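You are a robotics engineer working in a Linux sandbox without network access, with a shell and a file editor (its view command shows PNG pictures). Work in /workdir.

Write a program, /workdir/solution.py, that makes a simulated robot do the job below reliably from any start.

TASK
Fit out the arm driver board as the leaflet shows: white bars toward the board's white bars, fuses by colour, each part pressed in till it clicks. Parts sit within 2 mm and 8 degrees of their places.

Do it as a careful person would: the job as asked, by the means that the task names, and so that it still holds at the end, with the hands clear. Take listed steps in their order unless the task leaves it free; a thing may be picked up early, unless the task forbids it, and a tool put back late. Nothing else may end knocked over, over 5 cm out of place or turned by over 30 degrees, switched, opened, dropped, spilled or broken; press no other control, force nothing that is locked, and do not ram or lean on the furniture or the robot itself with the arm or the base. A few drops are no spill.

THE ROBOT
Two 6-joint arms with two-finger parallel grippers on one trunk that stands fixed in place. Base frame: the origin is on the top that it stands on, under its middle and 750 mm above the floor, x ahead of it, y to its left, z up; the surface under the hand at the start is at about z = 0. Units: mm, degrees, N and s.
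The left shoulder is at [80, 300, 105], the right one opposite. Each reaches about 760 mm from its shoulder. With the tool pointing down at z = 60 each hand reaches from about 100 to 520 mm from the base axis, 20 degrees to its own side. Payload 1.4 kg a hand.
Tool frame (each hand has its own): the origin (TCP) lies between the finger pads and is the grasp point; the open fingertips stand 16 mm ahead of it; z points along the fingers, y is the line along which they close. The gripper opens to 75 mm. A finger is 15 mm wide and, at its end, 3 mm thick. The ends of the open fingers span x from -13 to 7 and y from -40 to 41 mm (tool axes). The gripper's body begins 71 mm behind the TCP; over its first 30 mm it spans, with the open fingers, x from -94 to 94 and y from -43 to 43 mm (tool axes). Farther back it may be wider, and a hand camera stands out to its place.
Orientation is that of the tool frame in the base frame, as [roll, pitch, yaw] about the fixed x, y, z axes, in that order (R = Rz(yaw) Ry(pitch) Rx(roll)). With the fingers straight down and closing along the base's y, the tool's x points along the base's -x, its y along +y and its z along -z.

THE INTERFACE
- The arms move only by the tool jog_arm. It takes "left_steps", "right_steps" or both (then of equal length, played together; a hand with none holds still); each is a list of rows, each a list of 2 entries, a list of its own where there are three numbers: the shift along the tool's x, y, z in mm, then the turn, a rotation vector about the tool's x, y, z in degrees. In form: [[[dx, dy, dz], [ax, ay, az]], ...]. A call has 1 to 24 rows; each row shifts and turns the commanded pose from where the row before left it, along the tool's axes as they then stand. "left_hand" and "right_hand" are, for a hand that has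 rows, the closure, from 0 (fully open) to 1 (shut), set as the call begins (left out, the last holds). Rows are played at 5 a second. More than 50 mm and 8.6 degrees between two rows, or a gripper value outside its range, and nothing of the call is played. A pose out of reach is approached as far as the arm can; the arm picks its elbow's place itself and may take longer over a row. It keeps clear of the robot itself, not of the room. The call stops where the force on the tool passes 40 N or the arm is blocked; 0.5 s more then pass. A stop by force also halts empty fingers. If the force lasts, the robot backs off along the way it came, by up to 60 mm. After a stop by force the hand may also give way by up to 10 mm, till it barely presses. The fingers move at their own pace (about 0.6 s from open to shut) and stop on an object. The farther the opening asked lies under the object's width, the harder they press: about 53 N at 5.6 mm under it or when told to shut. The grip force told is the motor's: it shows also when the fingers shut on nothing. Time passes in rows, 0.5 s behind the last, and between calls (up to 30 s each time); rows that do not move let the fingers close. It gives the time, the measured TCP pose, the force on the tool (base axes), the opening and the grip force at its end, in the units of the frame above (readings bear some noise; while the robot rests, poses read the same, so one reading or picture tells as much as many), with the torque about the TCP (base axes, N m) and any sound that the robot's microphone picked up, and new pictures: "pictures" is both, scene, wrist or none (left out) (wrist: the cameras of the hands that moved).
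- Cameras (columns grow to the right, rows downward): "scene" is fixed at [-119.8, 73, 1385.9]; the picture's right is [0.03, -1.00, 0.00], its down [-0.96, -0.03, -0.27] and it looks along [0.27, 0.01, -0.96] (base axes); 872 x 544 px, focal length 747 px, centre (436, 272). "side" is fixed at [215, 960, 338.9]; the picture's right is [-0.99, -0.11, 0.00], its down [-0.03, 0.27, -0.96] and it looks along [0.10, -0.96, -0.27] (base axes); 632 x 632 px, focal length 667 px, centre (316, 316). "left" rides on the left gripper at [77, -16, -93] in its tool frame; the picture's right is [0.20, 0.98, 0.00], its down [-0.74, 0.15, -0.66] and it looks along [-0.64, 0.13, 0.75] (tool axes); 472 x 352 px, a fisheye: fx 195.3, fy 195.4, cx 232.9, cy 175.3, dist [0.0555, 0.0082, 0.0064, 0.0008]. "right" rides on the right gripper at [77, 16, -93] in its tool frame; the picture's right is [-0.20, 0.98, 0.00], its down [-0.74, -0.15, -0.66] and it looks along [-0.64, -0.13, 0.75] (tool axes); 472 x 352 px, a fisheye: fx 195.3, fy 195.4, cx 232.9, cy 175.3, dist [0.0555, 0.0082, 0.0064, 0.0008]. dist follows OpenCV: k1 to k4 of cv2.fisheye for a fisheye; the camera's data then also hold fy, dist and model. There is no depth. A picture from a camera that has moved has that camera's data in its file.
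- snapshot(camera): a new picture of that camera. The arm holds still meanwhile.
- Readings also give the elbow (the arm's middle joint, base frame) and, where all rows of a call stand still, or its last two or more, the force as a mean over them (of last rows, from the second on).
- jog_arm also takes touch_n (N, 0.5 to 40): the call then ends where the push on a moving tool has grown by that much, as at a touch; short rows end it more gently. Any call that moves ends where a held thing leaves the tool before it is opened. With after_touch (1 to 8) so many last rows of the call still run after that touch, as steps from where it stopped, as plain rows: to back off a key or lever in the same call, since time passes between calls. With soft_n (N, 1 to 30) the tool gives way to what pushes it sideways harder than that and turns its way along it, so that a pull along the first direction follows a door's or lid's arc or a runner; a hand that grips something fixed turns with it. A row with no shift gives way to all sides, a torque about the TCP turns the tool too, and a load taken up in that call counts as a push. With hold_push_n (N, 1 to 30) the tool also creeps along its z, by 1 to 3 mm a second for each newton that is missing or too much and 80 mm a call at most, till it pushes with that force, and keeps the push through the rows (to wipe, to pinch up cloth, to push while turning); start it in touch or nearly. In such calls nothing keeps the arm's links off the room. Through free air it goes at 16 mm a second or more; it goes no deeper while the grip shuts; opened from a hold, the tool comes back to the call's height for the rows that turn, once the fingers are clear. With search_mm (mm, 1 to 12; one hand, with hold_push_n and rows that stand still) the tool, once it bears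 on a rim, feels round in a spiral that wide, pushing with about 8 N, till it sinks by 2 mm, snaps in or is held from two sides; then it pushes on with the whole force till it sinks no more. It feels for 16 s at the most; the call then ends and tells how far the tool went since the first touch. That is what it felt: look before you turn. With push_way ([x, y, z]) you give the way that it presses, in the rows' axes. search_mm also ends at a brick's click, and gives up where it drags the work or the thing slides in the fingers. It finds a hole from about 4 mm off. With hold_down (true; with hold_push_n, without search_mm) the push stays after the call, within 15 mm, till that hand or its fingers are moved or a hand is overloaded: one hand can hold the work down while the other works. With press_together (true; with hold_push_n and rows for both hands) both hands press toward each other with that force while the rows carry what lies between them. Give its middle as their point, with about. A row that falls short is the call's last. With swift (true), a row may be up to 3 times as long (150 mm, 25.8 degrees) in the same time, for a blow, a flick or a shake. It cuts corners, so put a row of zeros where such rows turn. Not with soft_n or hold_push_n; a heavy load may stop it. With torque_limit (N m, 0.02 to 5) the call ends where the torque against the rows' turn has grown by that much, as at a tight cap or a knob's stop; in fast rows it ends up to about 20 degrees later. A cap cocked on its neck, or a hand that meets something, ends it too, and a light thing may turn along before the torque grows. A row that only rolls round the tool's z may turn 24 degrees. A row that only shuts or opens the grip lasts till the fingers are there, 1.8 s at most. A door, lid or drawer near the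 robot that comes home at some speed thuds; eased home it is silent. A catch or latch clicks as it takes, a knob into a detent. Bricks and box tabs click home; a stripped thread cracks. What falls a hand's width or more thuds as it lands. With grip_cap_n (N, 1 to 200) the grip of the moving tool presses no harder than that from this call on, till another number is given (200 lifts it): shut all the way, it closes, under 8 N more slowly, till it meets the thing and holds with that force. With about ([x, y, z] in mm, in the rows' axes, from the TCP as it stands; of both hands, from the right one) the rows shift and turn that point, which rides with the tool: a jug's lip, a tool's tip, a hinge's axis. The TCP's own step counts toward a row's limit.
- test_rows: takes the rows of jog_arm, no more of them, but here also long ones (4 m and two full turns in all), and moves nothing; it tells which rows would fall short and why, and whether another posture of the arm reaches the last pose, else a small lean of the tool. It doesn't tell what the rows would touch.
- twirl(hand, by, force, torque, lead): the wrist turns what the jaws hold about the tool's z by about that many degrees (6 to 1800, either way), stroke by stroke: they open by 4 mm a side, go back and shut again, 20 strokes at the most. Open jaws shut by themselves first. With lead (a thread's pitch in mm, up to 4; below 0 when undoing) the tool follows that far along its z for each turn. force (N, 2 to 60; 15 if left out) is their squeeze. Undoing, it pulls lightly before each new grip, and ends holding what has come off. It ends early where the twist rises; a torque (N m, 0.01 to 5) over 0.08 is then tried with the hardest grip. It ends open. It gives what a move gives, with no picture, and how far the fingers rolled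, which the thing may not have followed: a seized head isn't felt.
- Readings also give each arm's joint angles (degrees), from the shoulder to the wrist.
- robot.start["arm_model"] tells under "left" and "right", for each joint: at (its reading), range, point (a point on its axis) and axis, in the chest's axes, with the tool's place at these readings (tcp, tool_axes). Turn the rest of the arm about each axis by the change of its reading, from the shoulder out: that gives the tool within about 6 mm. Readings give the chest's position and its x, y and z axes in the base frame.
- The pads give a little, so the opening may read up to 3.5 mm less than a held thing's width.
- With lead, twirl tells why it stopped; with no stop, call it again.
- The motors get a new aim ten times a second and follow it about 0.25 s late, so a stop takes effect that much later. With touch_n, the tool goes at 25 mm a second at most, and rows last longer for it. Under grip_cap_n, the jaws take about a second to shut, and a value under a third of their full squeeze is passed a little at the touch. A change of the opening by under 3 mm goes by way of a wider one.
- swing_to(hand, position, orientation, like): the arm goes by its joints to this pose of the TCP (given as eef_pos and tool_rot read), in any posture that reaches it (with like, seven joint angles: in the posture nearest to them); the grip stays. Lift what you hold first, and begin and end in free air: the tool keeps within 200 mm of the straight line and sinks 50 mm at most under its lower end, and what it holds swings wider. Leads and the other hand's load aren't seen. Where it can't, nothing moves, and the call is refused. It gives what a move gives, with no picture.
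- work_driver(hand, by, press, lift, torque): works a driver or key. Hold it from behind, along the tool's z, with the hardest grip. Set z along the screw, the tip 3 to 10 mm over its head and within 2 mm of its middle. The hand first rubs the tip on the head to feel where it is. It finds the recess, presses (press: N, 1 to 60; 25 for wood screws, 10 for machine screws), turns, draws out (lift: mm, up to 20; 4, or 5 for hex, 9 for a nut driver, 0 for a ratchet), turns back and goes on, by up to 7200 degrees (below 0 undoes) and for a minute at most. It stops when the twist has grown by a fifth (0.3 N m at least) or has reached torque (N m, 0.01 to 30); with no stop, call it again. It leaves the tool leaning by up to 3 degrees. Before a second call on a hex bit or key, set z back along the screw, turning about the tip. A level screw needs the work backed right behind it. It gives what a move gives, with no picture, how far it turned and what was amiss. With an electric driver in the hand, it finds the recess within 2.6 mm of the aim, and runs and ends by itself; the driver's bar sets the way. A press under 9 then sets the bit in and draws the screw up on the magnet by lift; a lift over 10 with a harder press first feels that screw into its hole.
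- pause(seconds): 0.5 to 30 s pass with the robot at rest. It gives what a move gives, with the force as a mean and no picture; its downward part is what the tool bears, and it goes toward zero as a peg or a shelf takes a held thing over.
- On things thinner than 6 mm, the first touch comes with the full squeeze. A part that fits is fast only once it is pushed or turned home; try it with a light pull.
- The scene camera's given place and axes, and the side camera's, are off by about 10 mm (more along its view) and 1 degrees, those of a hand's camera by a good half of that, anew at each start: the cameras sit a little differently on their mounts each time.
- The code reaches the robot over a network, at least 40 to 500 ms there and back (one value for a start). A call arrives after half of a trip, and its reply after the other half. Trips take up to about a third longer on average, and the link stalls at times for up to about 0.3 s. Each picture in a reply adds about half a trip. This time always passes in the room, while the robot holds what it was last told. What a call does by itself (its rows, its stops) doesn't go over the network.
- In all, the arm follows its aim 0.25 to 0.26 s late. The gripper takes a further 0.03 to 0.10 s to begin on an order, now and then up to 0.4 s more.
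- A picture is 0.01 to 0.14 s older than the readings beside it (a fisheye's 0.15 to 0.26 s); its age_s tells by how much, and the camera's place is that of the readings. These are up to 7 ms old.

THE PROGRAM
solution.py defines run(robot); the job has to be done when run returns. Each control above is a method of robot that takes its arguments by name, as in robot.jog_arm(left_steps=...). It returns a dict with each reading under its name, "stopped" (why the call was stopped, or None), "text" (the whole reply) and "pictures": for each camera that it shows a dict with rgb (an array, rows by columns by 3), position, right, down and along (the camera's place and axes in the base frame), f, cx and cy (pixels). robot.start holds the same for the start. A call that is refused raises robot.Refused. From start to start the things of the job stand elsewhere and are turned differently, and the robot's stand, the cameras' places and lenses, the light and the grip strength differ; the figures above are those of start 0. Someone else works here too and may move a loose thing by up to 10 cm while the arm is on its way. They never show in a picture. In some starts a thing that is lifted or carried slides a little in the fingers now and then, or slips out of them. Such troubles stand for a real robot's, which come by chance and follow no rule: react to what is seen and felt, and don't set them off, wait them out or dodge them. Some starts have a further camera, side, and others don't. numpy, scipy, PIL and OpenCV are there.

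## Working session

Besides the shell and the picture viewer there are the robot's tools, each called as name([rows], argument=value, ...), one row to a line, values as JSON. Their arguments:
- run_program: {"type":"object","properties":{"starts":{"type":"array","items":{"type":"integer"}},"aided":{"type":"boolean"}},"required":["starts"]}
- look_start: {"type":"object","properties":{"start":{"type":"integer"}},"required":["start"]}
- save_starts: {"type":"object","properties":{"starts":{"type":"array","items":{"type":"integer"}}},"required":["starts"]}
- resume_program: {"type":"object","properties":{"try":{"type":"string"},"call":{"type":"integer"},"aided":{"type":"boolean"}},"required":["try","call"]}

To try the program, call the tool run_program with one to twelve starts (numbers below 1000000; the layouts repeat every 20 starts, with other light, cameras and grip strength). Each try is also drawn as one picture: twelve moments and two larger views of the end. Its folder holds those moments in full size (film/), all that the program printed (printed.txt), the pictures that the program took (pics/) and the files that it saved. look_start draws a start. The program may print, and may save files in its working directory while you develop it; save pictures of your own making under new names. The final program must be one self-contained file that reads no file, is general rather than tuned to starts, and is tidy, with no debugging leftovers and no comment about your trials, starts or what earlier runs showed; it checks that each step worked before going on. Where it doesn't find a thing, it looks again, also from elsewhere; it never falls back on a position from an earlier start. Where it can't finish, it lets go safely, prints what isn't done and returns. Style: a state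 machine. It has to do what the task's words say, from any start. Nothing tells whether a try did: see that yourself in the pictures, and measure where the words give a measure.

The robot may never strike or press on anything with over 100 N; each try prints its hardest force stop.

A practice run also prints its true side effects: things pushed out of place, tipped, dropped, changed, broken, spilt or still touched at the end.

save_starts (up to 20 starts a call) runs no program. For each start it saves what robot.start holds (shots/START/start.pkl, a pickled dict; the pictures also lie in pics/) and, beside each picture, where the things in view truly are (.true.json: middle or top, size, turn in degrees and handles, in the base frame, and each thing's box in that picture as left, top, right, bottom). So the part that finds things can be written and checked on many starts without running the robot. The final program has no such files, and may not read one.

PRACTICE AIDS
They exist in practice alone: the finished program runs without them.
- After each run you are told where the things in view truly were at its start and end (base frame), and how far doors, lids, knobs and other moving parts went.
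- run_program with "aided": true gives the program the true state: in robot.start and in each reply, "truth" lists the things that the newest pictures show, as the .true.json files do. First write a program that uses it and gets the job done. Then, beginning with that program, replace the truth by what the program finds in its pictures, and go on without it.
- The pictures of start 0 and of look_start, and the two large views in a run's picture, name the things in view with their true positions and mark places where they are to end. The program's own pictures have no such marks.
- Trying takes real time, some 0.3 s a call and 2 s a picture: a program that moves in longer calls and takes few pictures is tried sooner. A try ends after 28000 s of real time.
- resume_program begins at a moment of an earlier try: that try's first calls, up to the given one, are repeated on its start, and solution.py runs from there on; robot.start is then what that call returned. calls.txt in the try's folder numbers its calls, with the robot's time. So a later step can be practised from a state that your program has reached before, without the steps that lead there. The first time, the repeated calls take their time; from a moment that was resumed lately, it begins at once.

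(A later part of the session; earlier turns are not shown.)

```bash
cd /workdir && cat src/d_arm.py src/e_room.py
```

```text
# --------------------------------------------------------------- calibration

@dataclass
class Sight:
    """A landmark's pose in a hand camera, with the weight of each direction."""
    side: str
    q: np.ndarray
    way: np.ndarray
    name: str
    place: int
    seen: np.ndarray
    whiten: np.ndarray


class Calibration:
    """Where the hand cameras truly are, learnt from the sight of things that lie flat on the table.

    An arm's errors are its foot's pose, joint offsets, the camera's mount, play and sag under load.
    """

    SIGMA = np.r_[spread((12, 12, 8), (1.2, 1.2, 2)), DEG * np.array([1, 1.5, 2, 3, 2, 3]), spread(6, 0.6),
                  np.full(6, 0.06 * DEG), DEG * np.array([0.01, 0.06, 0.06, 0.3, 0.3, 0.01])]
    WOBBLE, ROAM, SURPRISE = spread(0.55, 0.18), np.array([300, 300, 1.0]), 55

    def __init__(self, mounts):
        self.mounts = mounts
        self.errors = {side: np.zeros(30) for side in SIDES}
        self.places, self.sights = np.zeros((0, 3)), []

    @staticmethod
    def joint_errors(errors, way, load):
        play = DEG * np.array([0.12, 0.03, 0, 0.11, 0.14, 0.24]) + errors[..., 18:24]
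        sag = DEG * np.array([0, 0.05, 0.05, 0.2, 0, 0]) + errors[..., 24:30]
        lean = DEG * np.array([0, 0, 0, 0.14, 0.14, 0])
        return errors[..., 6:12] - play * way + sag * load + lean * np.tanh(load / 0.1)

    @staticmethod
    def foot(side, errors):
        return pose(p=ARM_FOOT[side]) @ exp6(errors[..., :6]) @ inv(pose(p=ARM_FOOT[side]))

    def camera(self, side, q, way=0.0, errors=None):
        """True pose of a camera at joint readings q, reached by moving each joint the given way."""
        errors = self.errors[side] if errors is None else errors
        flange = forward(side, q + self.joint_errors(errors, way, gravity_load(q)))
        return self.foot(side, errors) @ flange @ self.mounts[side] @ exp6(errors[..., 12:18])

    def readings(self, side, camera, way=0.0):
        """The inverse of camera(), with the margin to the end of the joints' range."""
        errors = self.errors[side]
        flange = inv(self.foot(side, errors)) @ camera @ inv(self.mounts[side] @ exp6(errors[12:18]))
        true, margin = inverse(side, flange)
        q = true - self.joint_errors(errors, way, gravity_load(true))
        return q, np.minimum(margin, inverse(side, forward(side, q))[1])

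    def place(self, name):
        """Where a landmark was last seen."""
        sights = [sight for sight in self.sights if sight.name == name]
        return flat_pose(*self.places[sights[-1].place]) if sights else None

    def add(self, view, name, match):
        """Notes that a view shows a landmark as matched."""
        covariance = 4 * np.linalg.inv(match.information + np.diag(spread(50, 20) ** -2)) + np.diag(self.WOBBLE ** 2)
        places = [sight.place for sight in self.sights if sight.name == name]
        if not places:
            places, self.places = [len(self.places)], np.vstack([self.places, (*match.T[:2, 3], yaw_of(match.T))])
        self.sights.append(Sight(view.side, view.q, view.way, name, places[-1], inv(view.T) @ match.T,
                                 np.linalg.cholesky(np.linalg.inv(covariance)).T))

    def linearise(self):
        """Misfits of all sights and their slopes by all unknowns, both in standard deviations."""
        rest, slopes = np.zeros((len(self.sights), 6)), np.zeros((len(self.sights), 6, 60 + self.places.size))
        nudges = np.vstack([np.zeros(33), np.diag(np.r_[self.SIGMA, self.ROAM]) * 1e-3])[:, None]
        for k, side in enumerate(SIDES):
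            rows = [i for i, sight in enumerate(self.sights) if sight.side == side]
            if rows:
                _, q, way, _, place, seen, whiten = map(np.array, zip(*(vars(self.sights[i]).values() for i in rows)))
                cameras = self.camera(side, q, way, self.errors[side] + nudges[..., :30])
                places = flat_pose(*np.moveaxis(self.places[place] + nudges[..., 30:], -1, 0))
                misfits = np.einsum("nij,knj->nik", whiten, log6(inv(places) @ cameras @ seen))
                for i, index, misfit in zip(rows, place, misfits):
                    columns = np.r_[30 * k + np.arange(30), 60 + 3 * index + np.arange(3)]
                    rest[i], slopes[i][:, columns] = misfit[:, 0], (misfit[:, 1:] - misfit[:, :1]) * 1e3
        return rest, slopes

    def adjust(self):
        """Least squares.  Returns the misfits that are left, their slopes, and the covariance of the unknowns."""
        for _ in range(6):
            rest, slopes = self.linearise()
            flat = slopes.reshape(rest.size, -1)
            covariance = np.linalg.inv(flat.T @ flat + np.eye(flat.shape[1]))
            prior = np.r_[self.errors["left"] / self.SIGMA, self.errors["right"] / self.SIGMA, np.zeros(self.places.size)]
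            move = -covariance @ (flat.T @ rest.ravel() + prior)
            for k, side in enumerate(SIDES):
                self.errors[side] = self.errors[side] + move[30 * k:30 * k + 30] * self.SIGMA
            self.places = self.places + move[60:].reshape(-1, 3) * self.ROAM
            if abs(slopes @ move).max() < 1:
                break
        return rest + slopes @ move, slopes, covariance

    def solve(self):
        """Adjusts errors and places to the sights.

        Where it explains much, a landmark is taken to have been moved between two sights, or a sight to be wrong.
        """
        while self.sights:
            rest, slopes, covariance = self.adjust()
            wrong = [r @ np.linalg.solve(1.001 * np.eye(6) - J @ covariance @ J.T, r) for r, J in zip(rest, slopes)]
            moved = np.zeros(len(self.sights))
            for index in range(len(self.places)):
                own, pull, cross = np.s_[60 + 3 * index:63 + 3 * index], np.zeros(3), np.zeros((3, len(covariance)))
                for i in [i for i, sight in enumerate(self.sights) if sight.place == index][:0:-1]:
                    pull, cross = pull + slopes[i][:, own].T @ rest[i], cross + slopes[i][:, own].T @ slopes[i]
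                    moved[i] = pull @ np.linalg.solve(cross[:, own] + np.eye(3) - cross @ covariance @ cross.T, pull)
            if max(moved.max(), max(wrong)) < self.SURPRISE:
                return
            if moved.max() > 0.85 * max(wrong):
                index = self.sights[moved.argmax()].place
                self.places = np.vstack([self.places, self.places[index]])
                for sight in self.sights[moved.argmax():]:
                    if sight.place == index:
                        sight.place = len(self.places) - 1
            else:
                del self.sights[np.argmax(wrong)]


class Lag:
    """How far each joint comes to rest short of its command, by load and direction; a Kalman filter."""

    NOISE = DEG * np.array([0.11, 0.16, 0.25, 0.2, 0.12, 0.14])

    def __init__(self):
        self.state = DEG * np.array([(0, 0, 0.35, 0, 0, 0), (0, 0, 0.1, 0.13, 0, 0), (-0.45, 0, 0.3, 0.12, 0, 0),
                                     (0.2, 0, 0.35, 0.4, 0, 0), (0, 0, 0.5, 0.6, 0, 0), (0, 0, 0.65, 0, 0, 0)])
        self.covariance = np.tile(np.diag((DEG * np.array([0.3, 0.08, 0.2, 0.06, 0.1, 0.1])) ** 2), (6, 1, 1))

    @staticmethod
    def features(q, way):
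        load = gravity_load(q)
        return np.stack([np.ones_like(load), load, way, way * abs(load), way > 0, way < 0], -1)

    def expect(self, q, way):
        return (self.features(q, way) * self.state).sum(-1)

    def learn(self, q, way, lag, slid, travel):
        """Takes in the lag of the joints that were sliding at the end of a free move."""
        keep = np.exp(-travel / (25 * DEG))
        fade = np.diag([1, 1, 1, 1, keep, keep])
        self.state = self.state @ fade
        self.covariance = fade @ self.covariance @ fade + (np.eye(6) - fade ** 2) * (0.12 * DEG) ** 2
        features = self.features(q, way)
        for j in np.flatnonzero(slid):
            spreads = self.covariance[j] @ features[j]
            gain = spreads / (features[j] @ spreads + self.NOISE[j] ** 2)
            self.state[j] += gain * np.clip(lag[j] - features[j] @ self.state[j], -DEG, DEG)
            self.covariance[j] -= np.outer(gain, spreads)


# -------------------------------------------------------------------- motion

class Stopped(Exception):
    """A move ended early, on a force or a block."""


def read_pose(reply, side):
    R = Rotation.from_euler("xyz", reply[side + "_tool_rot"], degrees=True).as_matrix()
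    return pose(R, reply[side + "_eef_pos"])


def given_mount(reply, side):
    picture = reply["pictures"][side]
    R = Rotation.from_matrix(np.array([picture["right"], picture["down"], picture["along"]]).T).as_matrix()
    return inv(read_pose(reply, side)) @ pose(R, picture["position"])


class Arm:
    """One arm with its hand.  All poses in and out are true ones, by the calibration."""

    OPEN = 75.0

    def __init__(self, robot, side, calibration):
        self.robot, self.side, self.calibration = robot, side, calibration
        self.mount, self.measured = calibration.mounts[side], False
        self.lag, self.way, self.push = Lag(), np.zeros(6), np.zeros(6)
        self.note(robot.start)
        self.command, self.load = self.q, np.zeros((0, 3))
        self.note_lens()

    def note_lens(self):
        """Marks which pixels show the table, well clear of the open fingers and of the picture's edge."""
        view = self.view()
        self.lens = view.hide(*view.fingers, 8)
        self.lens.valid = cv2.erode(self.lens.valid, np.ones((25, 25)), borderType=cv2.BORDER_CONSTANT, borderValue=0)

    def note(self, reply):
        self.reply, self.gap = reply, reply[self.side + "_finger_gap"]
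        self.q = inverse(self.side, read_pose(reply, self.side))[0]

    @property
    def T(self):
        return self.tool(self.q, self.way)

    def tool(self, q, way=0.0):
        return self.calibration.camera(self.side, q, way) @ inv(self.mount)

    def joints(self, T, way=0.0):
        return self.calibration.readings(self.side, T @ self.mount, way)

    def resync(self):
        """Gives the arm an absolute command, as the last one is unknown at the start and after a stop."""
        command = self.q + self.lag.expect(self.q, np.zeros(6))
        T = forward(self.side, command)
        self.note(self.robot.swing_to(hand=self.side, position=T[:3, 3].tolist(),
                                      orientation=Rotation.from_matrix(T[:3, :3]).as_euler("xyz", True).tolist()))
        self.command, self.push = command, np.zeros(6)

    def send(self, commands, gap=None, pictures="none", **options):
        """Plays commanded joint angles as rows of jog_arm."""
        waypoints = [self.command]
        for command in np.clip(commands, JOINT_RANGE[:, 0] + 0.4 * DEG, JOINT_RANGE[:, 1] - 0.4 * DEG):
            waypoints += list(self.arc(waypoints[-1], command, 48, 8.3))
        poses = forward(self.side, np.array(waypoints))
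        rows = [[step[:3].tolist(), (step[3:] / DEG).tolist()] for step in log6(inv(poses[:-1]) @ poses[1:])]
        if gap is not None:
            options[self.side + "_hand"] = float(np.clip(1 - gap / self.OPEN, 0, 1))
        for first in range(0, len(rows), 24):
            self.note(self.robot.jog_arm(**{self.side + "_steps": rows[first:first + 24]}, **options,
                                         pictures=pictures if first + 24 >= len(rows) else "none"))
            if self.reply["stopped"] or "out of reach" in self.reply["text"]:
                self.command, self.push = self.q, np.zeros(6)
                raise Stopped(self.reply["stopped"] or "out of reach")
        self.command = waypoints[-1]

    def follow(self, path, free=True, still=1, **options):
        """Moves through joint readings, leading each joint by its lag.  Returns a View if one is asked for."""
        start, turned, pushes = self.q, self.q.copy(), []
        for q in path:
            moving = abs(q - turned) > np.where(np.sign(q - turned) == self.push, 0, 0.06 * DEG)
            self.push = np.where(moving, np.sign(q - turned), self.push)
            turned = np.where(moving, q, turned)
            pushes.append(self.push)
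        commands = list(path + self.lag.expect(np.array(path), np.array(pushes)))
        self.send(commands + commands[-1:] * still, **options)
        trail = np.vstack([start, path[:-1]]) if len(path) > 1 else start[None]
        slid = ((self.q - trail) * self.push).max(0) > 0.25 * DEG
        self.way = np.where(slid, self.push, np.clip(self.way + (self.q - start) / (0.15 * DEG), -1, 1))
        if free:
            self.lag.learn(self.q, self.push, self.command - self.q, slid, abs(self.q - start).max())
        return self.view() if "pictures" in options else None

    def arc(self, start, end, mm=42, degrees=7):
        """Joint angles on the straight way from start to end, no more than a row apart."""
        count = 1
        while True:
            path = np.linspace(start, end, count + 1)
            poses = forward(self.side, path)
            distance, angle = gap_between(poses[:-1], poses[1:])
            excess = max(distance.max() / mm, angle.max() / (degrees * DEG))
            if excess <= 1:
                return path[1:]
            count = int(count * excess) + 1

    def swing(self, T, **options):
        return self.follow(self.arc(self.q, self.joints(T)[0]), **options)

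    def slide(self, T, step=15.0, **options):
        """Moves the tool along a straight line."""
        start = self.T
        distance, angle = gap_between(start, T)
        count = int(max(distance / step, angle / (6 * DEG))) + 1
        poses = blend(start, T, np.arange(1, count + 1) / count)
        way = np.sign(self.joints(T)[0] - self.joints(start)[0])
        return self.follow(self.joints(poses, way)[0], **options)

    def miss(self, T, point):
        """The turns of shoulder and wrist that would bring a point of the tool to its place and yaw at T."""
        now, joints = self.T, np.eye(6)[[1, 3, 4, 5]]

        def offset(other):
            return np.concatenate([apply(other, [point])[..., 0, :] - apply(now, [point])[0], log6(other @ inv(now))[..., 5:]], -1)

        return np.linalg.solve(offset(self.tool(self.q + 1e-3 * joints, self.way)).T * 1e3, offset(T)) @ joints

    def trim(self, T, point, mm):
        """Sets the wrist so that the shoulder alone will bring the point to its place.

        The joints stick and slip by chance, so each backs off and comes again till it rests near enough.
        """
        for attempt in range(8):
            turns = self.miss(T, point)
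            off = abs(turns) > (np.inf, np.inf, np.inf, mm / 240, mm / 170, 0.8 * DEG) * np.array(1 + 0.15 * attempt)
            print("      trim", (turns * (0, 0, 0, 240, 170, 57))[3:]) #DEV
            if not off.any():
                break
            goal, way = self.q + turns, np.where(turns < 0, -1, 1) * off
            back = np.minimum(goal * way - 0.6 * DEG, self.q * way) * way + self.lag.expect(goal, -way)
            commands = [back, back] + [goal + self.lag.expect(goal, way)] * 2
            self.send([np.where(off, command, self.command) for command in commands])
            self.way, self.push = np.where(off, way, self.way), np.where(off, way, self.push)
            self.lag.learn(self.q, way, self.command - self.q, off, 0)

    def lower(self, angle, **options):
        """Turns the shoulder alone, which takes the tool down along a line that is known exactly."""
        way = np.sign(angle)
        goal = self.command + SHOULDER * (self.q + angle + self.lag.expect(self.q, way * SHOULDER) - self.command)
        self.send([*np.linspace(self.command, goal, 3 + int(abs(angle) / DEG))[1:], goal], **options)
        self.way[1] = self.push[1] = way
        return self.view() if "pictures" in options else None

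    def stay(self, rows=1, **options):
        self.send([self.command] * rows, **options)
        return self.view() if "pictures" in options else None

    def view(self):
        """The picture of the last reply, with the gripper's body masked out."""
        view = View(self.reply["pictures"][self.side], self.calibration.camera(self.side, self.q, self.way))
        view.side, view.q, view.way, view.gap = self.side, self.q, self.way, self.gap
        view.fingers, view.sure = (Model(finger_solids(self.gap)), self.T), self.measured
        return view.hide(palm_model(self.gap), self.T, 3)

    def find_fingers(self, views):
        """Measures the camera's mount from the open fingers, which alone stay sharp in the mean of many views."""
        mean = View(dict(self.reply["pictures"][self.side], rgb=255 * np.mean([v.image for v in views], 0)), self.mount)
        fingers = Model(finger_solids(views[0].gap))
        mean.valid[int(mean.pixels(np.array([(6.0, y, -40.0) for y in (-55, 55)]))[:, 1].min()):] = 0
        patch = Patch(mean, fingers.points, 40, 2)
        light = patch.image.sum(-1)
        dark = np.clip(0.55 - light / np.percentile(light[patch.valid > 0.9], 60), -0.3, 0.3) * patch.valid

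        def overlap(T):
            near, label = patch.near.copy(), patch.label.copy()
            patch.cast(fingers, T, near, label, 1)
            return dark.ravel()[patch.cell[label > 0]].sum()

        best = np.eye(4)
        for step in (8, 5, 3, 2, 1):
            best = max((best @ shift(*way) for way in itertools.product((-step, 0, step), repeat=3)), key=overlap)
        self.mount = inv(fit([mean], fingers, best, spread(4, 0.1), ((2, 5), (1, 10))).T) @ self.mount
        self.measured = True


# ------------------------------------------------------------------ clearance

def finger_points(gap):
    """Points on both fingers, dense near the tips."""
    sections = np.array(FINGER)
    points = []
    for z in (TIP, TIP - 2.5, 9, 4, -2, -9, -17, -26, -36, -46, -55):
        low, high, inner, thin, thick = (np.interp(-z, -sections[:, 0], column) for column in sections.T[1:])
        rounding = 2.5 * (z == TIP)
        for share in np.linspace(0, 1, 4 if z > -10 else 3):
            x = low + rounding + share * (high - low - 2 * rounding)
            faces = (inner, thin + share * (thick - thin)) if z > 0 or share == 0 else (thin + share * (thick - thin),)
            points += [(x, side * (gap / 2 + y), z) for y in faces for side in (-1, 1)]
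    return np.array(points)


def body_points(side):
    """Points on the gripper's body and on its camera."""
    y = -16 if side == "left" else 16
    body = itertools.product((-94, -60, -25, 12), (-48, -16, 16, 48), (-66,))
    back = itertools.product((-94, 12), (-48, 0, 48), (-95,))
    camera = [(x, y + dy, z) for x, z in ((96, -82), (66, -92), (108, -106), (70, -125)) for dy in (-19, 19)]
    return np.array([*body, *back, *camera], float)


def arm_balls(side, q):
    """Centres of balls that cover an arm from the foot to the fingers; BALL_RADII has their sizes."""
    frames = links(side, q)
    spots = ((0, [(0, 0, -75), (0, 0, -35)]), (1, [(0, 0, z) for z in range(0, 265, 44)]),
             (2, [(60, 0, 55), (110, 0, 60), (160, 0, 60), (205, 0, 60), (245, 0, 60)]), (3, [(0, 0, -74)]),
             (6, [(-44, 0, -120), (-70, 25, -75), (-70, -25, -75), (-15, 25, -75), (-15, -25, -75), (30, 0, -125),
                  (85, -16 if side == "left" else 16, -100), (-20, 0, -30), (0, 0, 0)]))
    return np.concatenate([apply(frames[link], points) for link, points in spots], -2)


BALL_RADII = np.array([40, 40, 42] + [34] * 5 + [42] + [32] * 4 + [42, 44, 40] + [34] * 4 + [22, 30, 36, 24], float)
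SHOULDER_BALLS, WRIST_BALLS, ARM_BALLS, HAND_BALLS = np.s_[:8], np.s_[9:16], np.s_[:17], np.s_[16:]


def room_between(a, b, first=np.s_[:], second=np.s_[:]):
    """Least distance between the chosen balls of two arms."""
    distance = np.linalg.norm(a[..., first, None, :] - b[..., None, second, :], axis=-1)
    return (distance - BALL_RADII[first, None] - BALL_RADII[second]).min((-1, -2))


class Terrain:
    """Heights of all that stands on the table, in cells of 1 mm."""

    LOW, SIZE, TALL = np.array([-200, -950]), np.array([1000, 1900]), 255
    RADII = np.array([0, 1, 2, 3, 5, 8, 12, 17, 24, 33, 45, 62])

    def __init__(self, floors, obstacles):
        """Takes lists of convex solids, as their corners: those to stand on, and those to keep clear of."""
        self.floor, layers = self.heights(floors), [self.heights(obstacles)]
        for step in np.diff(self.RADII):
            grown = layers[-1]
            for k in range(step):
                shape = cv2.MORPH_CROSS if (self.RADII[len(layers) - 1] + k) % 2 else cv2.MORPH_RECT
                grown = cv2.dilate(grown, cv2.getStructuringElement(shape, (3, 3)))
            layers.append(grown)
        self.layers = np.stack(layers, -1)

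    def heights(self, solids):
        heights = np.zeros(self.SIZE, np.uint8)
        for corners in sorted(solids, key=lambda corners: corners[:, 2].max()):
            outline = cv2.convexHull((corners[:, :2] - self.LOW)[:, ::-1].round().astype(np.int32))
            cv2.fillConvexPoly(heights, outline, int(np.clip(round(corners[:, 2].max()), 0, self.TALL)))
        return heights

    def cells(self, points):
        index = np.clip(points[..., :2] - self.LOW + 0.5, 0, self.SIZE - 1).astype(int)
        return index[..., 0], index[..., 1]

    def distance(self, points):
        """From points to the nearest obstacle, up to the largest radius."""
        tops = self.layers[self.cells(points)]
        rise = np.maximum(points[..., 2:].astype(np.float32) - tops, 0)
        rise[tops == 0], rise[tops == self.TALL] = 99, 0
        across = np.r_[0, (self.RADII[1:] + self.RADII[:-1]) / 2].astype(np.float32)
        return np.sqrt((rise ** 2 + across ** 2).min(-1))

    def height(self, points):
        """Of points over the floor under them."""
        return points[..., 2] - self.floor[self.cells(points)]

    def in_sight(self, points, eyes):
        """Whether nothing stands between points and eyes, but for what is right at the points."""
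        rays = eyes - points
        steps = np.minimum(np.array([22, 30, 40, 52, 68, 90, 120, 160]) / np.linalg.norm(rays, axis=-1)[..., None], 1)
        way = points[..., None, :] + rays[..., None, :] * steps[..., None]
        return (way[..., 2] > self.layers[self.cells(way) + (3,)]).all(-1)

    def room(self, T, points):
        """What is left between tool points and the obstacles, and between them and the floor.

        Points far from the fingertips are placed less exactly, and so need more.
        """
        need = 0.5 + 0.06 * np.linalg.norm(points - (0, 0, TIP), axis=1)
        world = apply(T, points)
        return (self.distance(world) - need).min(-1), (self.height(world) - need).min(-1)

    def arm_room(self, side, q):
        """What is left around the wrist and forearm, and between the hand and its own shoulder."""
        balls = arm_balls(side, q)
        wrist = balls[..., WRIST_BALLS, :]
        outside = (np.minimum(self.distance(wrist), wrist[..., 2]) - BALL_RADII[WRIST_BALLS]).min(-1)
        return np.minimum(2 * outside, room_between(balls, balls, SHOULDER_BALLS, HAND_BALLS))


class Blocked(Exception):
    """There is no way to do what was asked."""


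class Mover:
    """Moves the two arms clear of the terrain and of each other."""

    ROOM = 18
    STRAY = 22  # is added over the floor, for parts that are not where they were seen

    def __init__(self, robot, calibration):
        self.arms = [Arm(robot, side, calibration) for side in SIDES]
        self.terrain, self.random = None, np.random.default_rng(1)

    def other(self, arm):
        return self.arms[arm is self.arms[0]]

    @staticmethod
    def points(arm, gap):
        return np.vstack([finger_points(gap), body_points(arm.side)])

    def room(self, arm, q, gap=None, other=None):
        """The least room around an arm and its load, at each of the joint readings q."""
        points = np.vstack([self.points(arm, arm.gap if gap is None else gap), arm.load])
        beside, above = self.terrain.room(arm.tool(q), points)
        rooms = [beside, above - self.STRAY, self.terrain.arm_room(arm.side, q)]
        if other is not False:
            partner = self.other(arm)
            rooms.append(room_between(arm_balls(arm.side, q), arm_balls(partner.side, partner.q)))
        return np.min(rooms, 0)

    def route(self, arm, goal, gap):
        """The shortest of many random ways that keeps its room."""
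        ends = np.array([arm.q, goal])
        least = np.minimum(self.room(arm, ends, gap) - 1, self.ROOM)
        ways = [ends]
        for scale in (0.3, 0.6, 1.0, 1.5):
            for shares in ([0.5], [0.1, 0.9], [0, 0.5, 1], [0], [1]):
                noise = self.random.normal(size=(40, len(shares), 6)) * scale * DEG * np.array([10, 22, 22, 25, 20, 15])
                vias = np.clip(arm.q + np.outer(shares, goal - arm.q) + noise, *(JOINT_RANGE + (0.06, -0.06)).T)
                vias = vias[inverse(arm.side, forward(arm.side, vias))[1].min(1) > 0.03]
                ways += [np.vstack([arm.q, via, goal]) for via in vias]
        ways.sort(key=lambda way: np.linalg.norm(np.diff(way, axis=0) * (4, 4, 3, 2, 2, 1), axis=1).sum())
        for way in ways:
            fine = np.vstack([arm.arc(a, b, 14, 5) for a, b in zip(way, way[1:])])
            along = np.cumsum(np.linalg.norm(np.diff(forward(arm.side, fine)[:, :3, 3], axis=0, prepend=0), axis=1))
            need = np.minimum(np.minimum(least[0] + 0.1 * (along - along[0]), least[1] + 0.1 * (along[-1] - along)),
                              self.ROOM)
            if all((self.room(arm, fine[k::4], gap) >= need[k::4]).all() for k in range(min(4, len(fine)))):
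                return np.vstack([arm.arc(a, b) for a, b in zip(way, way[1:])])
        raise Blocked("no free way")

    def travel(self, arm, goal, **options):
        return arm.follow(self.route(arm, goal, options.get("gap")), **options)

    def vantages(self, arm, aims, distances, count=3000):
        """Random joint readings from which the camera looks down on one of the aims, with the cameras' poses."""
        draw = self.random.uniform
        cameras = tool_pose((0, 0, 0), draw(-np.pi, np.pi, count), draw(-45, 30, count) * DEG,
                            draw(-25, 25, count) * DEG) @ arm.mount
        rays = arm.lens.rays(draw(110, 360, count), draw(40, 140, count)).T
        offsets = (cameras[:, :3, :3] @ rays[..., None])[..., 0] * draw(*distances, (count, 1))
        cameras[:, :3, 3] = self.random.choice(aims, count) - offsets
        q, margin = arm.joints(cameras @ inv(arm.mount))
        good = (margin > 0.07) & (offsets[:, 2] < -0.45 * np.linalg.norm(offsets, axis=1))
        return q[good], cameras[good]

    @staticmethod
    def sharpness(arm, cameras, points):
        """How well each camera would see each point: pixels to the mm across and along the table, in the mean."""
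        local = apply(inv(cameras), points)
        at = np.clip(arm.lens.project(local), 0, arm.lens.size - 1).astype(int)
        distance = np.linalg.norm(local, axis=-1)
        steepness = np.clip((cameras[..., None, 2, 3] - points[:, 2]) / distance, 0, 1)
        return arm.lens.valid[at[..., 1], at[..., 0]] * arm.lens.focal[0] / distance * np.sqrt(steepness)

    def look_from_best(self, arm, q, scores, room=14):
        """Takes a picture from the best of the joint readings q that has room and a way to it."""
        order = np.argsort(-(scores - 0.04 * np.linalg.norm(q - arm.q, axis=1)))
        for batch in np.array_split(order, len(order) // 100 + 1):
            for i in batch[self.room(arm, q[batch]) > room][:2]:
                try:
                    return self.travel(arm, q[i], still=2, pictures="wrist")
                except Blocked:
                    continue
        raise Blocked("no place to look from")
```

```bash
cd /workdir && cat src/f_find.py src/g_parts.py
```

```text
# ------------------------------------------------------------- finding things

TONE_AXES = np.array([(1 / 3, 1 / 3, 1 / 3), (0.707, -0.707, 0), (0.408, 0.408, -0.816)], np.float32).T


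def tone(colours):
    """Brightness and two axes of hue, all logarithmic."""
    return np.log(np.maximum(colours, 0) + 0.06).astype(np.float32) @ TONE_AXES


def likeness(tones, colour):
    """From 0 to 1: whether tones could be those of a colour, in other light or somewhat washed out."""
    wanted = tone(np.asarray(colour, np.float32))
    hue, seen = wanted[..., 1:], tones[..., 1:]
    strength = np.linalg.norm(hue, axis=-1)
    share = np.clip((seen * hue).sum(-1) / (strength ** 2 + 1e-4), 0.55, 1.6)
    tolerance = 0.03 + 0.14 * strength + 0.025 * np.exp(-wanted[..., 0])
    tint = ((seen - share[..., None] * hue) ** 2).sum(-1) / tolerance ** 2
    light = np.maximum(abs(tones[..., 0] - wanted[..., 0]) - 0.25, 0) / 0.25
    return np.exp(-(tint + light ** 2) / 2)


def evidence(image, inks, behind=()):
    """For each ink from -1 to 1: how much more the pixels look like it than like the ground or what is behind.

    Grey is taken for shadow where it is wide, and for slate under a sheen where it is narrow.
    """
    tones = tone(image)
    like = {name: likeness(tones, np.array(PAINT[name]) / 255) for name in {*inks, "table", "tray", "shadow"}}
    narrow = np.clip(4 * cv2.morphologyEx(tones[..., 0], cv2.MORPH_BLACKHAT, np.ones((13, 13))) - 1, 0, 1)
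    like["slate"] = np.maximum(like.get("slate", 0), narrow)
    ground = np.max([like[name] for name in ("table", "tray", "shadow")], 0) * (1 - narrow)
    ground = np.max([ground] + [likeness(tones, colour) for colour in behind], 0)
    return np.stack([like[ink] - ground for ink in inks], -1).astype(np.float32)


def grid(x, y, cell, z=0.0):
    """Points of a rectangle, rows along y and columns along x."""
    return np.stack(np.broadcast_arrays(*np.meshgrid(np.arange(*x, cell), np.arange(*y, cell)), z), -1).astype(float)


class Landmark:
    """A large thing with a flat pattern: the board, a tray or the leaflet."""

    CELL = 4

    def __init__(self, name, solids, inks, height):
        self.name, self.model, self.inks, self.height = name, Model(solids), inks, height
        self.keys = np.array([corners.mean(0) for material, corners in solids if material.split(":")[0] in inks])
        self.reach = int(np.linalg.norm(self.model.points[:, :2], axis=1).max() / self.CELL + 1) * self.CELL
        plan = np.zeros((2 * self.reach + 1,) * 2, np.uint8)
        for material, corners in sorted(solids, key=lambda solid: solid[1][:, 2].max()):
            ink = material.split(":")[0]
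            outline = cv2.convexHull((corners[:, :2] + self.reach).round().astype(np.int32))
            cv2.fillConvexPoly(plan, outline, inks.index(ink) + 1 if ink in inks else 0)
        self.plan = smooth(np.eye(len(inks) + 1, dtype=np.float32)[plan][..., 1:], 2.5)

    def pattern(self, yaw):
        size = 2 * self.reach // self.CELL + 1
        turn = rot(2, yaw)[:2, :2] / self.CELL
        return cv2.warpAffine(self.plan, np.c_[turn, size // 2 - turn @ (self.reach, self.reach)], (size, size))

    def search(self, view, x, y, yaws, plane=np.eye(4)):
        """The best score of the pattern within a rectangle of a plane, and the pose that has it."""
        points = grid((x[0] - self.reach, x[1] + self.reach + 1), (y[0] - self.reach, y[1] + self.reach + 1),
                      self.CELL, self.height)
        colours, valid = view.sample(apply(plane, points))
        marks = evidence(colours, self.inks) * valid[..., None]
        best = -1, None
        for yaw in yaws:
            pattern = self.pattern(yaw)
            scores = cv2.matchTemplate(marks, pattern, cv2.TM_CCORR) / pattern.sum()
            row, column = np.unravel_index(scores.argmax(), scores.shape)
            if scores[row, column] > best[0]:
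                best = scores[row, column], plane @ flat_pose(x[0] + column * self.CELL, y[0] + row * self.CELL, yaw)
        return best

    def sharp_share(self, view, T):
        """The share of the pattern that a view shows, from near enough and steeply enough."""
        keys = apply(T, self.keys)
        sight = view.T[:3, 3] - keys
        distance = np.linalg.norm(sight, axis=1)
        return (view.sample(keys[None])[1][0] & (distance < 420) & (sight @ T[:3, 2] > 0.4 * distance)).mean()

    def match(self, view, T, share=0.55):
        """The fit to a view from a pose nearby, if it is a convincing one."""
        if self.sharp_share(view, T) < share:
            return None
        best = fit([view], self.model, T, spread(4, 1.5), ((2, 5), (1, 4)), stiffness=3)
        if best.agreement < 0.6 or gap_between(T, best.T)[0] > 3:
            wide = fit([view], self.model, T, spread(20, 8), ((6, 8), (3, 8), (2, 4), (1, 4)), stiffness=3)
            best = max(best, wide, key=lambda found: found.agreement)
        return best if self.sharp_share(view, best.T) >= share and best.agreement > 0.47 else None

    def find(self, view, T):
        """Looks for the landmark at T and then around there, or anywhere if T is None."""
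        if T is None:
            area = (120, 520), (-650, 550)
        elif self.sharp_share(view, T) < 0.55:
            return None
        elif match := self.match(view, T):
            return match
        else:
            area = T[:2, 3:] + (-140, 140)
        score, found = self.search(view, *area, np.arange(0, 360, 6) * DEG)
        return self.match(view, found) if score > 0.15 else None


def find_leaflet(views):
    """The pose of the leaflet's lower edge, or None: where the views agree on its pattern of green."""
    cell, best = 6, (0.45, None)
    sheet, band = grid((-210, 210), (6, 300), cell), grid((-540, 640), (6, 300), cell)
    pattern = np.any([(abs(sheet[..., :2] - (x, y)) < (length / 2, width / 2)).all(-1)
                      for x, y, length, width in LEAFLET_PICTURES], 0).astype(np.float32)
    greens = [np.clip(tone(view.image) @ np.float32((0, -0.87, 0.5)), 0, 0.2) for view in views]
    for x in range(420, 600, 6):
        edge = flat_pose(x, 0, -90 * DEG)
        green, valid = map(np.array, zip(*(view.sample(apply(edge @ LEAFLET_SLOPE, band), image)
                                           for view, image in zip(views, greens))))
        mean = ((green * valid).sum(0) / (valid.sum(0) + 1)).astype(np.float32)
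        scores = cv2.matchTemplate(mean, pattern, cv2.TM_CCOEFF_NORMED)[0]
        if scores.max() > best[0]:
            best = scores.max(), edge @ shift(-330 + cell * scores.argmax())
    return best[1]


def sphere(count):
    """Evenly spread directions."""
    z, angle = 1 - (2 * np.arange(count) + 1) / count, 2.39996 * np.arange(count)
    return np.c_[np.sqrt(1 - z * z) * np.cos(angle), np.sqrt(1 - z * z) * np.sin(angle), z]


def turns(ups, count):
    """Rotations that bring each of a thing's directions `ups` to the top, at evenly spread yaws."""
    level = np.array([Rotation.align_vectors([(0, 0, 1)], [up])[0].as_matrix() for up in ups])
    return (rot(2, np.arange(count) * 2 * np.pi / count)[:, None] @ level).reshape(-1, 3, 3)


class Looks:
    """A part as dots of ink seen from many directions, to try thousands of poses quickly."""

    DIRECTIONS, DOTS = sphere(200), 200

    def __init__(self, solids, inks):
        self.inks, corners = inks, np.vstack([corners for _, corners in solids])
        self.centre, radius = (corners.min(0) + corners.max(0)) / 2, np.linalg.norm(np.ptp(corners, axis=0)) / 2
        self.corners = corners[ConvexHull(corners).vertices]
        self.dots, self.dot_inks, self.areas, self.radius = [], [], [], radius
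        planes = [hull_planes(corners) for _, corners in solids]
        names = np.array([inks.index(material.split(":")[0]) for material, _ in solids])
        k = np.arange(1200) + 0.5
        plate = radius * np.sqrt(k / len(k))[:, None] * np.c_[np.cos(2.39996 * k), np.sin(2.39996 * k), 0 * k]
        for direction, R in zip(self.DIRECTIONS, turns(self.DIRECTIONS, 1)):
            feet, heights = self.centre + plate @ R, []
            for faces in planes:
                slope = faces[:, :3] @ direction + 1e-9
                levels = -(feet @ faces[:, :3].T + faces[:, 3]) / slope
                top = levels[:, slope > 0].min(1)
                heights.append(np.where(top > levels[:, slope < 0].max(1), top, -np.inf))
            top = np.max(heights, 0)
            hits = np.flatnonzero(np.isfinite(top))
            chosen = hits[np.linspace(0, len(hits) - 1, self.DOTS).astype(int)]
            self.dots.append(feet[chosen] + top[chosen, None] * direction)
            self.dot_inks.append(names[np.argmax(heights, 0)[chosen]])
            self.areas.append(np.pi * radius ** 2 * len(hits) / len(k))
        self.dots, self.dot_inks, self.areas = map(np.array, (self.dots, self.dot_inks, self.areas))

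    def lying(self, R, spot):
        """Poses with the middle over a spot and the lowest corner at its height."""
        places = spot - R @ self.centre
        places[:, 2] = spot[..., 2] - (R[:, 2] @ self.corners.T).min(1)
        return pose(R, places)

    def marks(self, view, spot, reach, scenery):
        """The evidence for each ink around a spot."""
        patch = Patch(view, spot + (self.radius + reach) * sphere(20), 2)
        marks = evidence(patch.image, self.inks, patch.backdrops(scenery)) * patch.valid[..., None]
        return patch, np.pad(smooth(marks, 0.8), ((1, 1), (1, 1), (0, 0)))

    def scores(self, marked, poses, shifts):
        """For each pose and each shift of it: the evidence under its dots, in mm2 and in the mean over the views."""
        total, weights, middle = 0, 0, apply(poses, [self.centre]).mean((0, 1))
        for patch, marks in marked:
            view = patch.view
            direction = ((apply(inv(poses), [view.T[:3, 3]])[:, 0] - self.centre) @ self.DIRECTIONS.T).argmax(1)
            at = view.pixels(apply(poses, self.dots[direction])) - patch.low + 1.5
            moves = np.rint(view.pixels(middle + shifts) - view.pixels(middle)).astype(np.int32)
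            column = np.clip(at[..., :1].astype(np.int32) + moves[:, 0], 0, marks.shape[1] - 1)
            row = np.clip(at[..., 1:].astype(np.int32) + moves[:, 1], 0, marks.shape[0] - 1)
            found = marks.ravel()[(row * marks.shape[1] + column) * marks.shape[2] + self.dot_inks[direction][..., None]]
            weight = 1 / np.linalg.norm(view.T[:3, 3] - middle)
            total, weights = total + weight * found.mean(1) * self.areas[direction][:, None], weights + weight
        return total / weights

    def colour_share(self, views, T, scenery):
        """From -1 to 1: how well the views show the part's colours at a pose."""
        marked = [self.marks(view, apply(T, [self.centre])[0], 2, scenery) for view in views]
        return self.scores(marked, T[None], np.zeros((1, 3))).item() / self.areas.mean()

    def climb(self, marked, poses, shifts, keep):
        """The best few poses, each at its best shift, and their scores."""
        scores = np.vstack([self.scores(marked, batch, shifts) for batch in np.array_split(poses, len(poses) // 200 + 1)])
        order = np.argsort(-scores.max(1))[:keep]
        return pose(p=shifts[scores[order].argmax(1)]) @ poses[order], scores[order].max(1)

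    def search(self, marked, poses, reach):
        """Distinct poses that suit the evidence, the best first."""
        steps = np.arange(-reach, reach + 1, 4)
        poses = self.climb(marked, poses, np.array(list(itertools.product(steps, steps, [0]))), 24)[0]
        about = shift(*self.centre)
        for mm, degrees in ((2, 9), (1, 4.5)):
            nudges = about @ exp6(np.c_[np.zeros((7, 3)), np.vstack([np.zeros(3), np.eye(3), -np.eye(3)]) * degrees * DEG])
            shifts = mm * np.array(list(itertools.product((-1, 0, 1), repeat=3)))
            poses, scores = zip(*(self.climb(marked, T @ nudges @ inv(about), shifts, 1) for T in poses))
            poses, scores = np.vstack(poses), np.hstack(scores)
        distinct = []
        for T in poses[np.argsort(-scores)][:(scores > 0.75 * scores.max()).sum() or 1]:
            if all(gap_between(T, known)[1] > 25 * DEG for known in distinct):
                distinct.append(T)
        return distinct


# ---------------------------------------------------------------------- parts

@dataclass
class Faces:
    """Two opposite faces of a part that the fingers can close on, along one of its axes."""
    axis: int
    width: float
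    middle: tuple
    depths: tuple            # how far the fingertips may reach past the middle, the best first
    cost: float = 0.0
    leans: tuple = (0, 180)  # of the fingers, from coming straight down against `up`
    deepest: float = np.inf  # no point of the fingers gets farther than this under the middle
    up: tuple = (0, 0, 1)


@dataclass(eq=False)
class Grasp:
    """The tool's pose in a part's frame."""
    T: np.ndarray
    width: float
    cost: float = 0.0
    slack: int = 0           # 1 once the part is held so, when less is asked of its margins


def grasps_on(faces):
    points, up = finger_points(faces.width), np.array(faces.up, float)
    for lean, turn, (rank, depth) in itertools.product(range(-165, 181, 15), (1, -1), enumerate(faces.depths)):
        closing = turn * np.eye(3)[faces.axis]
        R = np.c_[np.cross(up, closing), closing, -up] @ rot(1, lean * DEG)
        T = pose(R, faces.middle) @ shift(0.3 * depth, 0, depth - TIP)
        lift = max(((faces.middle - apply(T, points)) @ up).max() - faces.deepest, 0)
        if faces.leans[0] <= abs(lean) <= faces.leans[1] and lift < 3:
            yield Grasp(pose(p=lift * up) @ T, faces.width, faces.cost + 0.3 * rank + 0.1 * lift)


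class Kind:
    """A kind of part: how it looks, how it can be held and where it goes on the board."""

    ANY_TURN = turns(sphere(60), 20)

    def __init__(self, name, solids, colours, faces, seats, socket_top, ups=((0, 0, 1),)):
        self.name, self.solids, self.colours, self.model = name, solids, colours, Model(solids)
        self.looks = Looks(solids, sorted({material.split(":")[0] for material, _ in solids}))
        self.centre, self.corners, self.radius = self.looks.centre, self.looks.corners, self.looks.radius
        self.grasps = [grasp for pair in faces for grasp in grasps_on(pair)]
        self.seats, self.usual = [shift(*seat) for seat in seats], turns(ups[:1], 36)
        self.travel = socket_top - seats[0][2]
        self.keyed = any(material == "white" for material, _ in solids)
        self.ups, self.height = ups, np.ptp(self.corners @ ups[0])
        about = shift(*max(self.model.solids, key=lambda corners: np.prod(np.ptp(corners, axis=0))).mean(0))
        self.flips = [about @ pose(rot(axis, np.pi)) @ inv(about) for axis in range(3)]

    def middle(self, T):
        return apply(T, [self.centre])[..., 0, :]

    def identify(self, views, spot, reach, scenery):
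        """The fit that best explains the views, of a part that lies within reach of a spot."""
        def fitted(T):
            return fit(views, self.model, T, spread(3, 10), ((2, 3), (1, 6)), scenery, stiffness=2, wobble=0.6)

        marked = [self.looks.marks(view, spot + (0, 0, 12), reach + 2, scenery) for view in views]
        fits = [fitted(T) for R, count in ((self.usual, 3), (self.ANY_TURN, 4))
                for T in self.looks.search(marked, self.looks.lying(R, spot), reach)[:count]]
        best = max(fits, key=lambda found: found.explained)
        return max([best] + [fitted(best.T @ flip) for flip in self.flips], key=lambda found: found.explained)


def fuse_kind(colour, x):
    faces, ups = [Faces(1, 4.5, (0, 0, 14.5), (4, 2), leans=(0, 45))], ((0, 1, 0), (0, -1, 0))
    for up in ups:
        faces += [Faces(0, 18.4, (0, 0, z), (1.5,), cost, (0, 45), 1.5, up) for z, cost in ((9, 0.2), (7.5, 0.2), (13, 0.4))]
        faces.append(Faces(2, 18.8, (0, 0, 9.4), (1.5,), 1.0, (0, 45), 1.5, up))
    return Kind(colour + " fuse", fuse_solids(colour), (colour,), faces, [(x, -47.6, 18.3)], 24.9, ups)


def leaflet_order():
    """The kinds of part, in the order of the leaflet's steps."""
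    dark = ("glass", "navy", "slate")
    display = [Faces(0, 33.8, (0, 0, 12.7), (4, 2.5)), Faces(1, 32.8, (0, 0, 12.7), (4, 2.5)),
               Faces(1, 26, (0, 0, 8), (2,), 0.3, (135, 180))]
    processor = [*(Faces(1, 23.5, (x, 0, 12.7), (4, 2.5), abs(x) / 20) for x in (0, -14, 14)),
                 Faces(0, 55, (0, 0, 12.7), (4, 2.5), 1.0)]
    driver = [Faces(0, 16.8, (0, 3.8, 22), (5, 3), 0, (0, 105), 7), Faces(1, 16, (0, 3.8, 22), (5, 3), 0.2, (0, 105), 7),
              Faces(0, 25.9, (0, 0, 12.7), (4, 2.5), 0.2), Faces(1, 33, (0, 0, 12.7), (4, 2.5), 0.2)]
    relay = [Faces(axis, width, (0, 0, z), (6, 3), 0.2 * (1 - axis) + 0.1 * (z != 25))
             for axis, width in enumerate((22.5, 15.5)) for z in (14, 25, 29)]
    plug = [Faces(axis, width, (0, 0, z), (5, 2.5), 0.2 * (1 - axis) + 0.1 * (z != 18))
            for axis, width in enumerate((21.5, 13.5)) for z in (11, 18)]
    return [Kind("display", display_solids(), dark, display, [(3, -5.6, 18)], 23),
            Kind("processor", processor_solids(), dark, processor, [(-56, -5.6, 18)], 23),
            Kind("driver", driver_solids(), ("purple",), driver, [(x, 41.24, 18) for x in DRIVER_X], 23),
            *map(fuse_kind, ("red", "blue", "yellow"), FUSE_X),
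            Kind("plug", plug_solids(), ("green",), plug, [(x, -47.6, 16.5) for x in PLUG_X], 24.9),
            Kind("relay", relay_solids(), ("orange",), relay, [(x, -5.6, 16.4) for x in RELAY_X], 25.4)]
```

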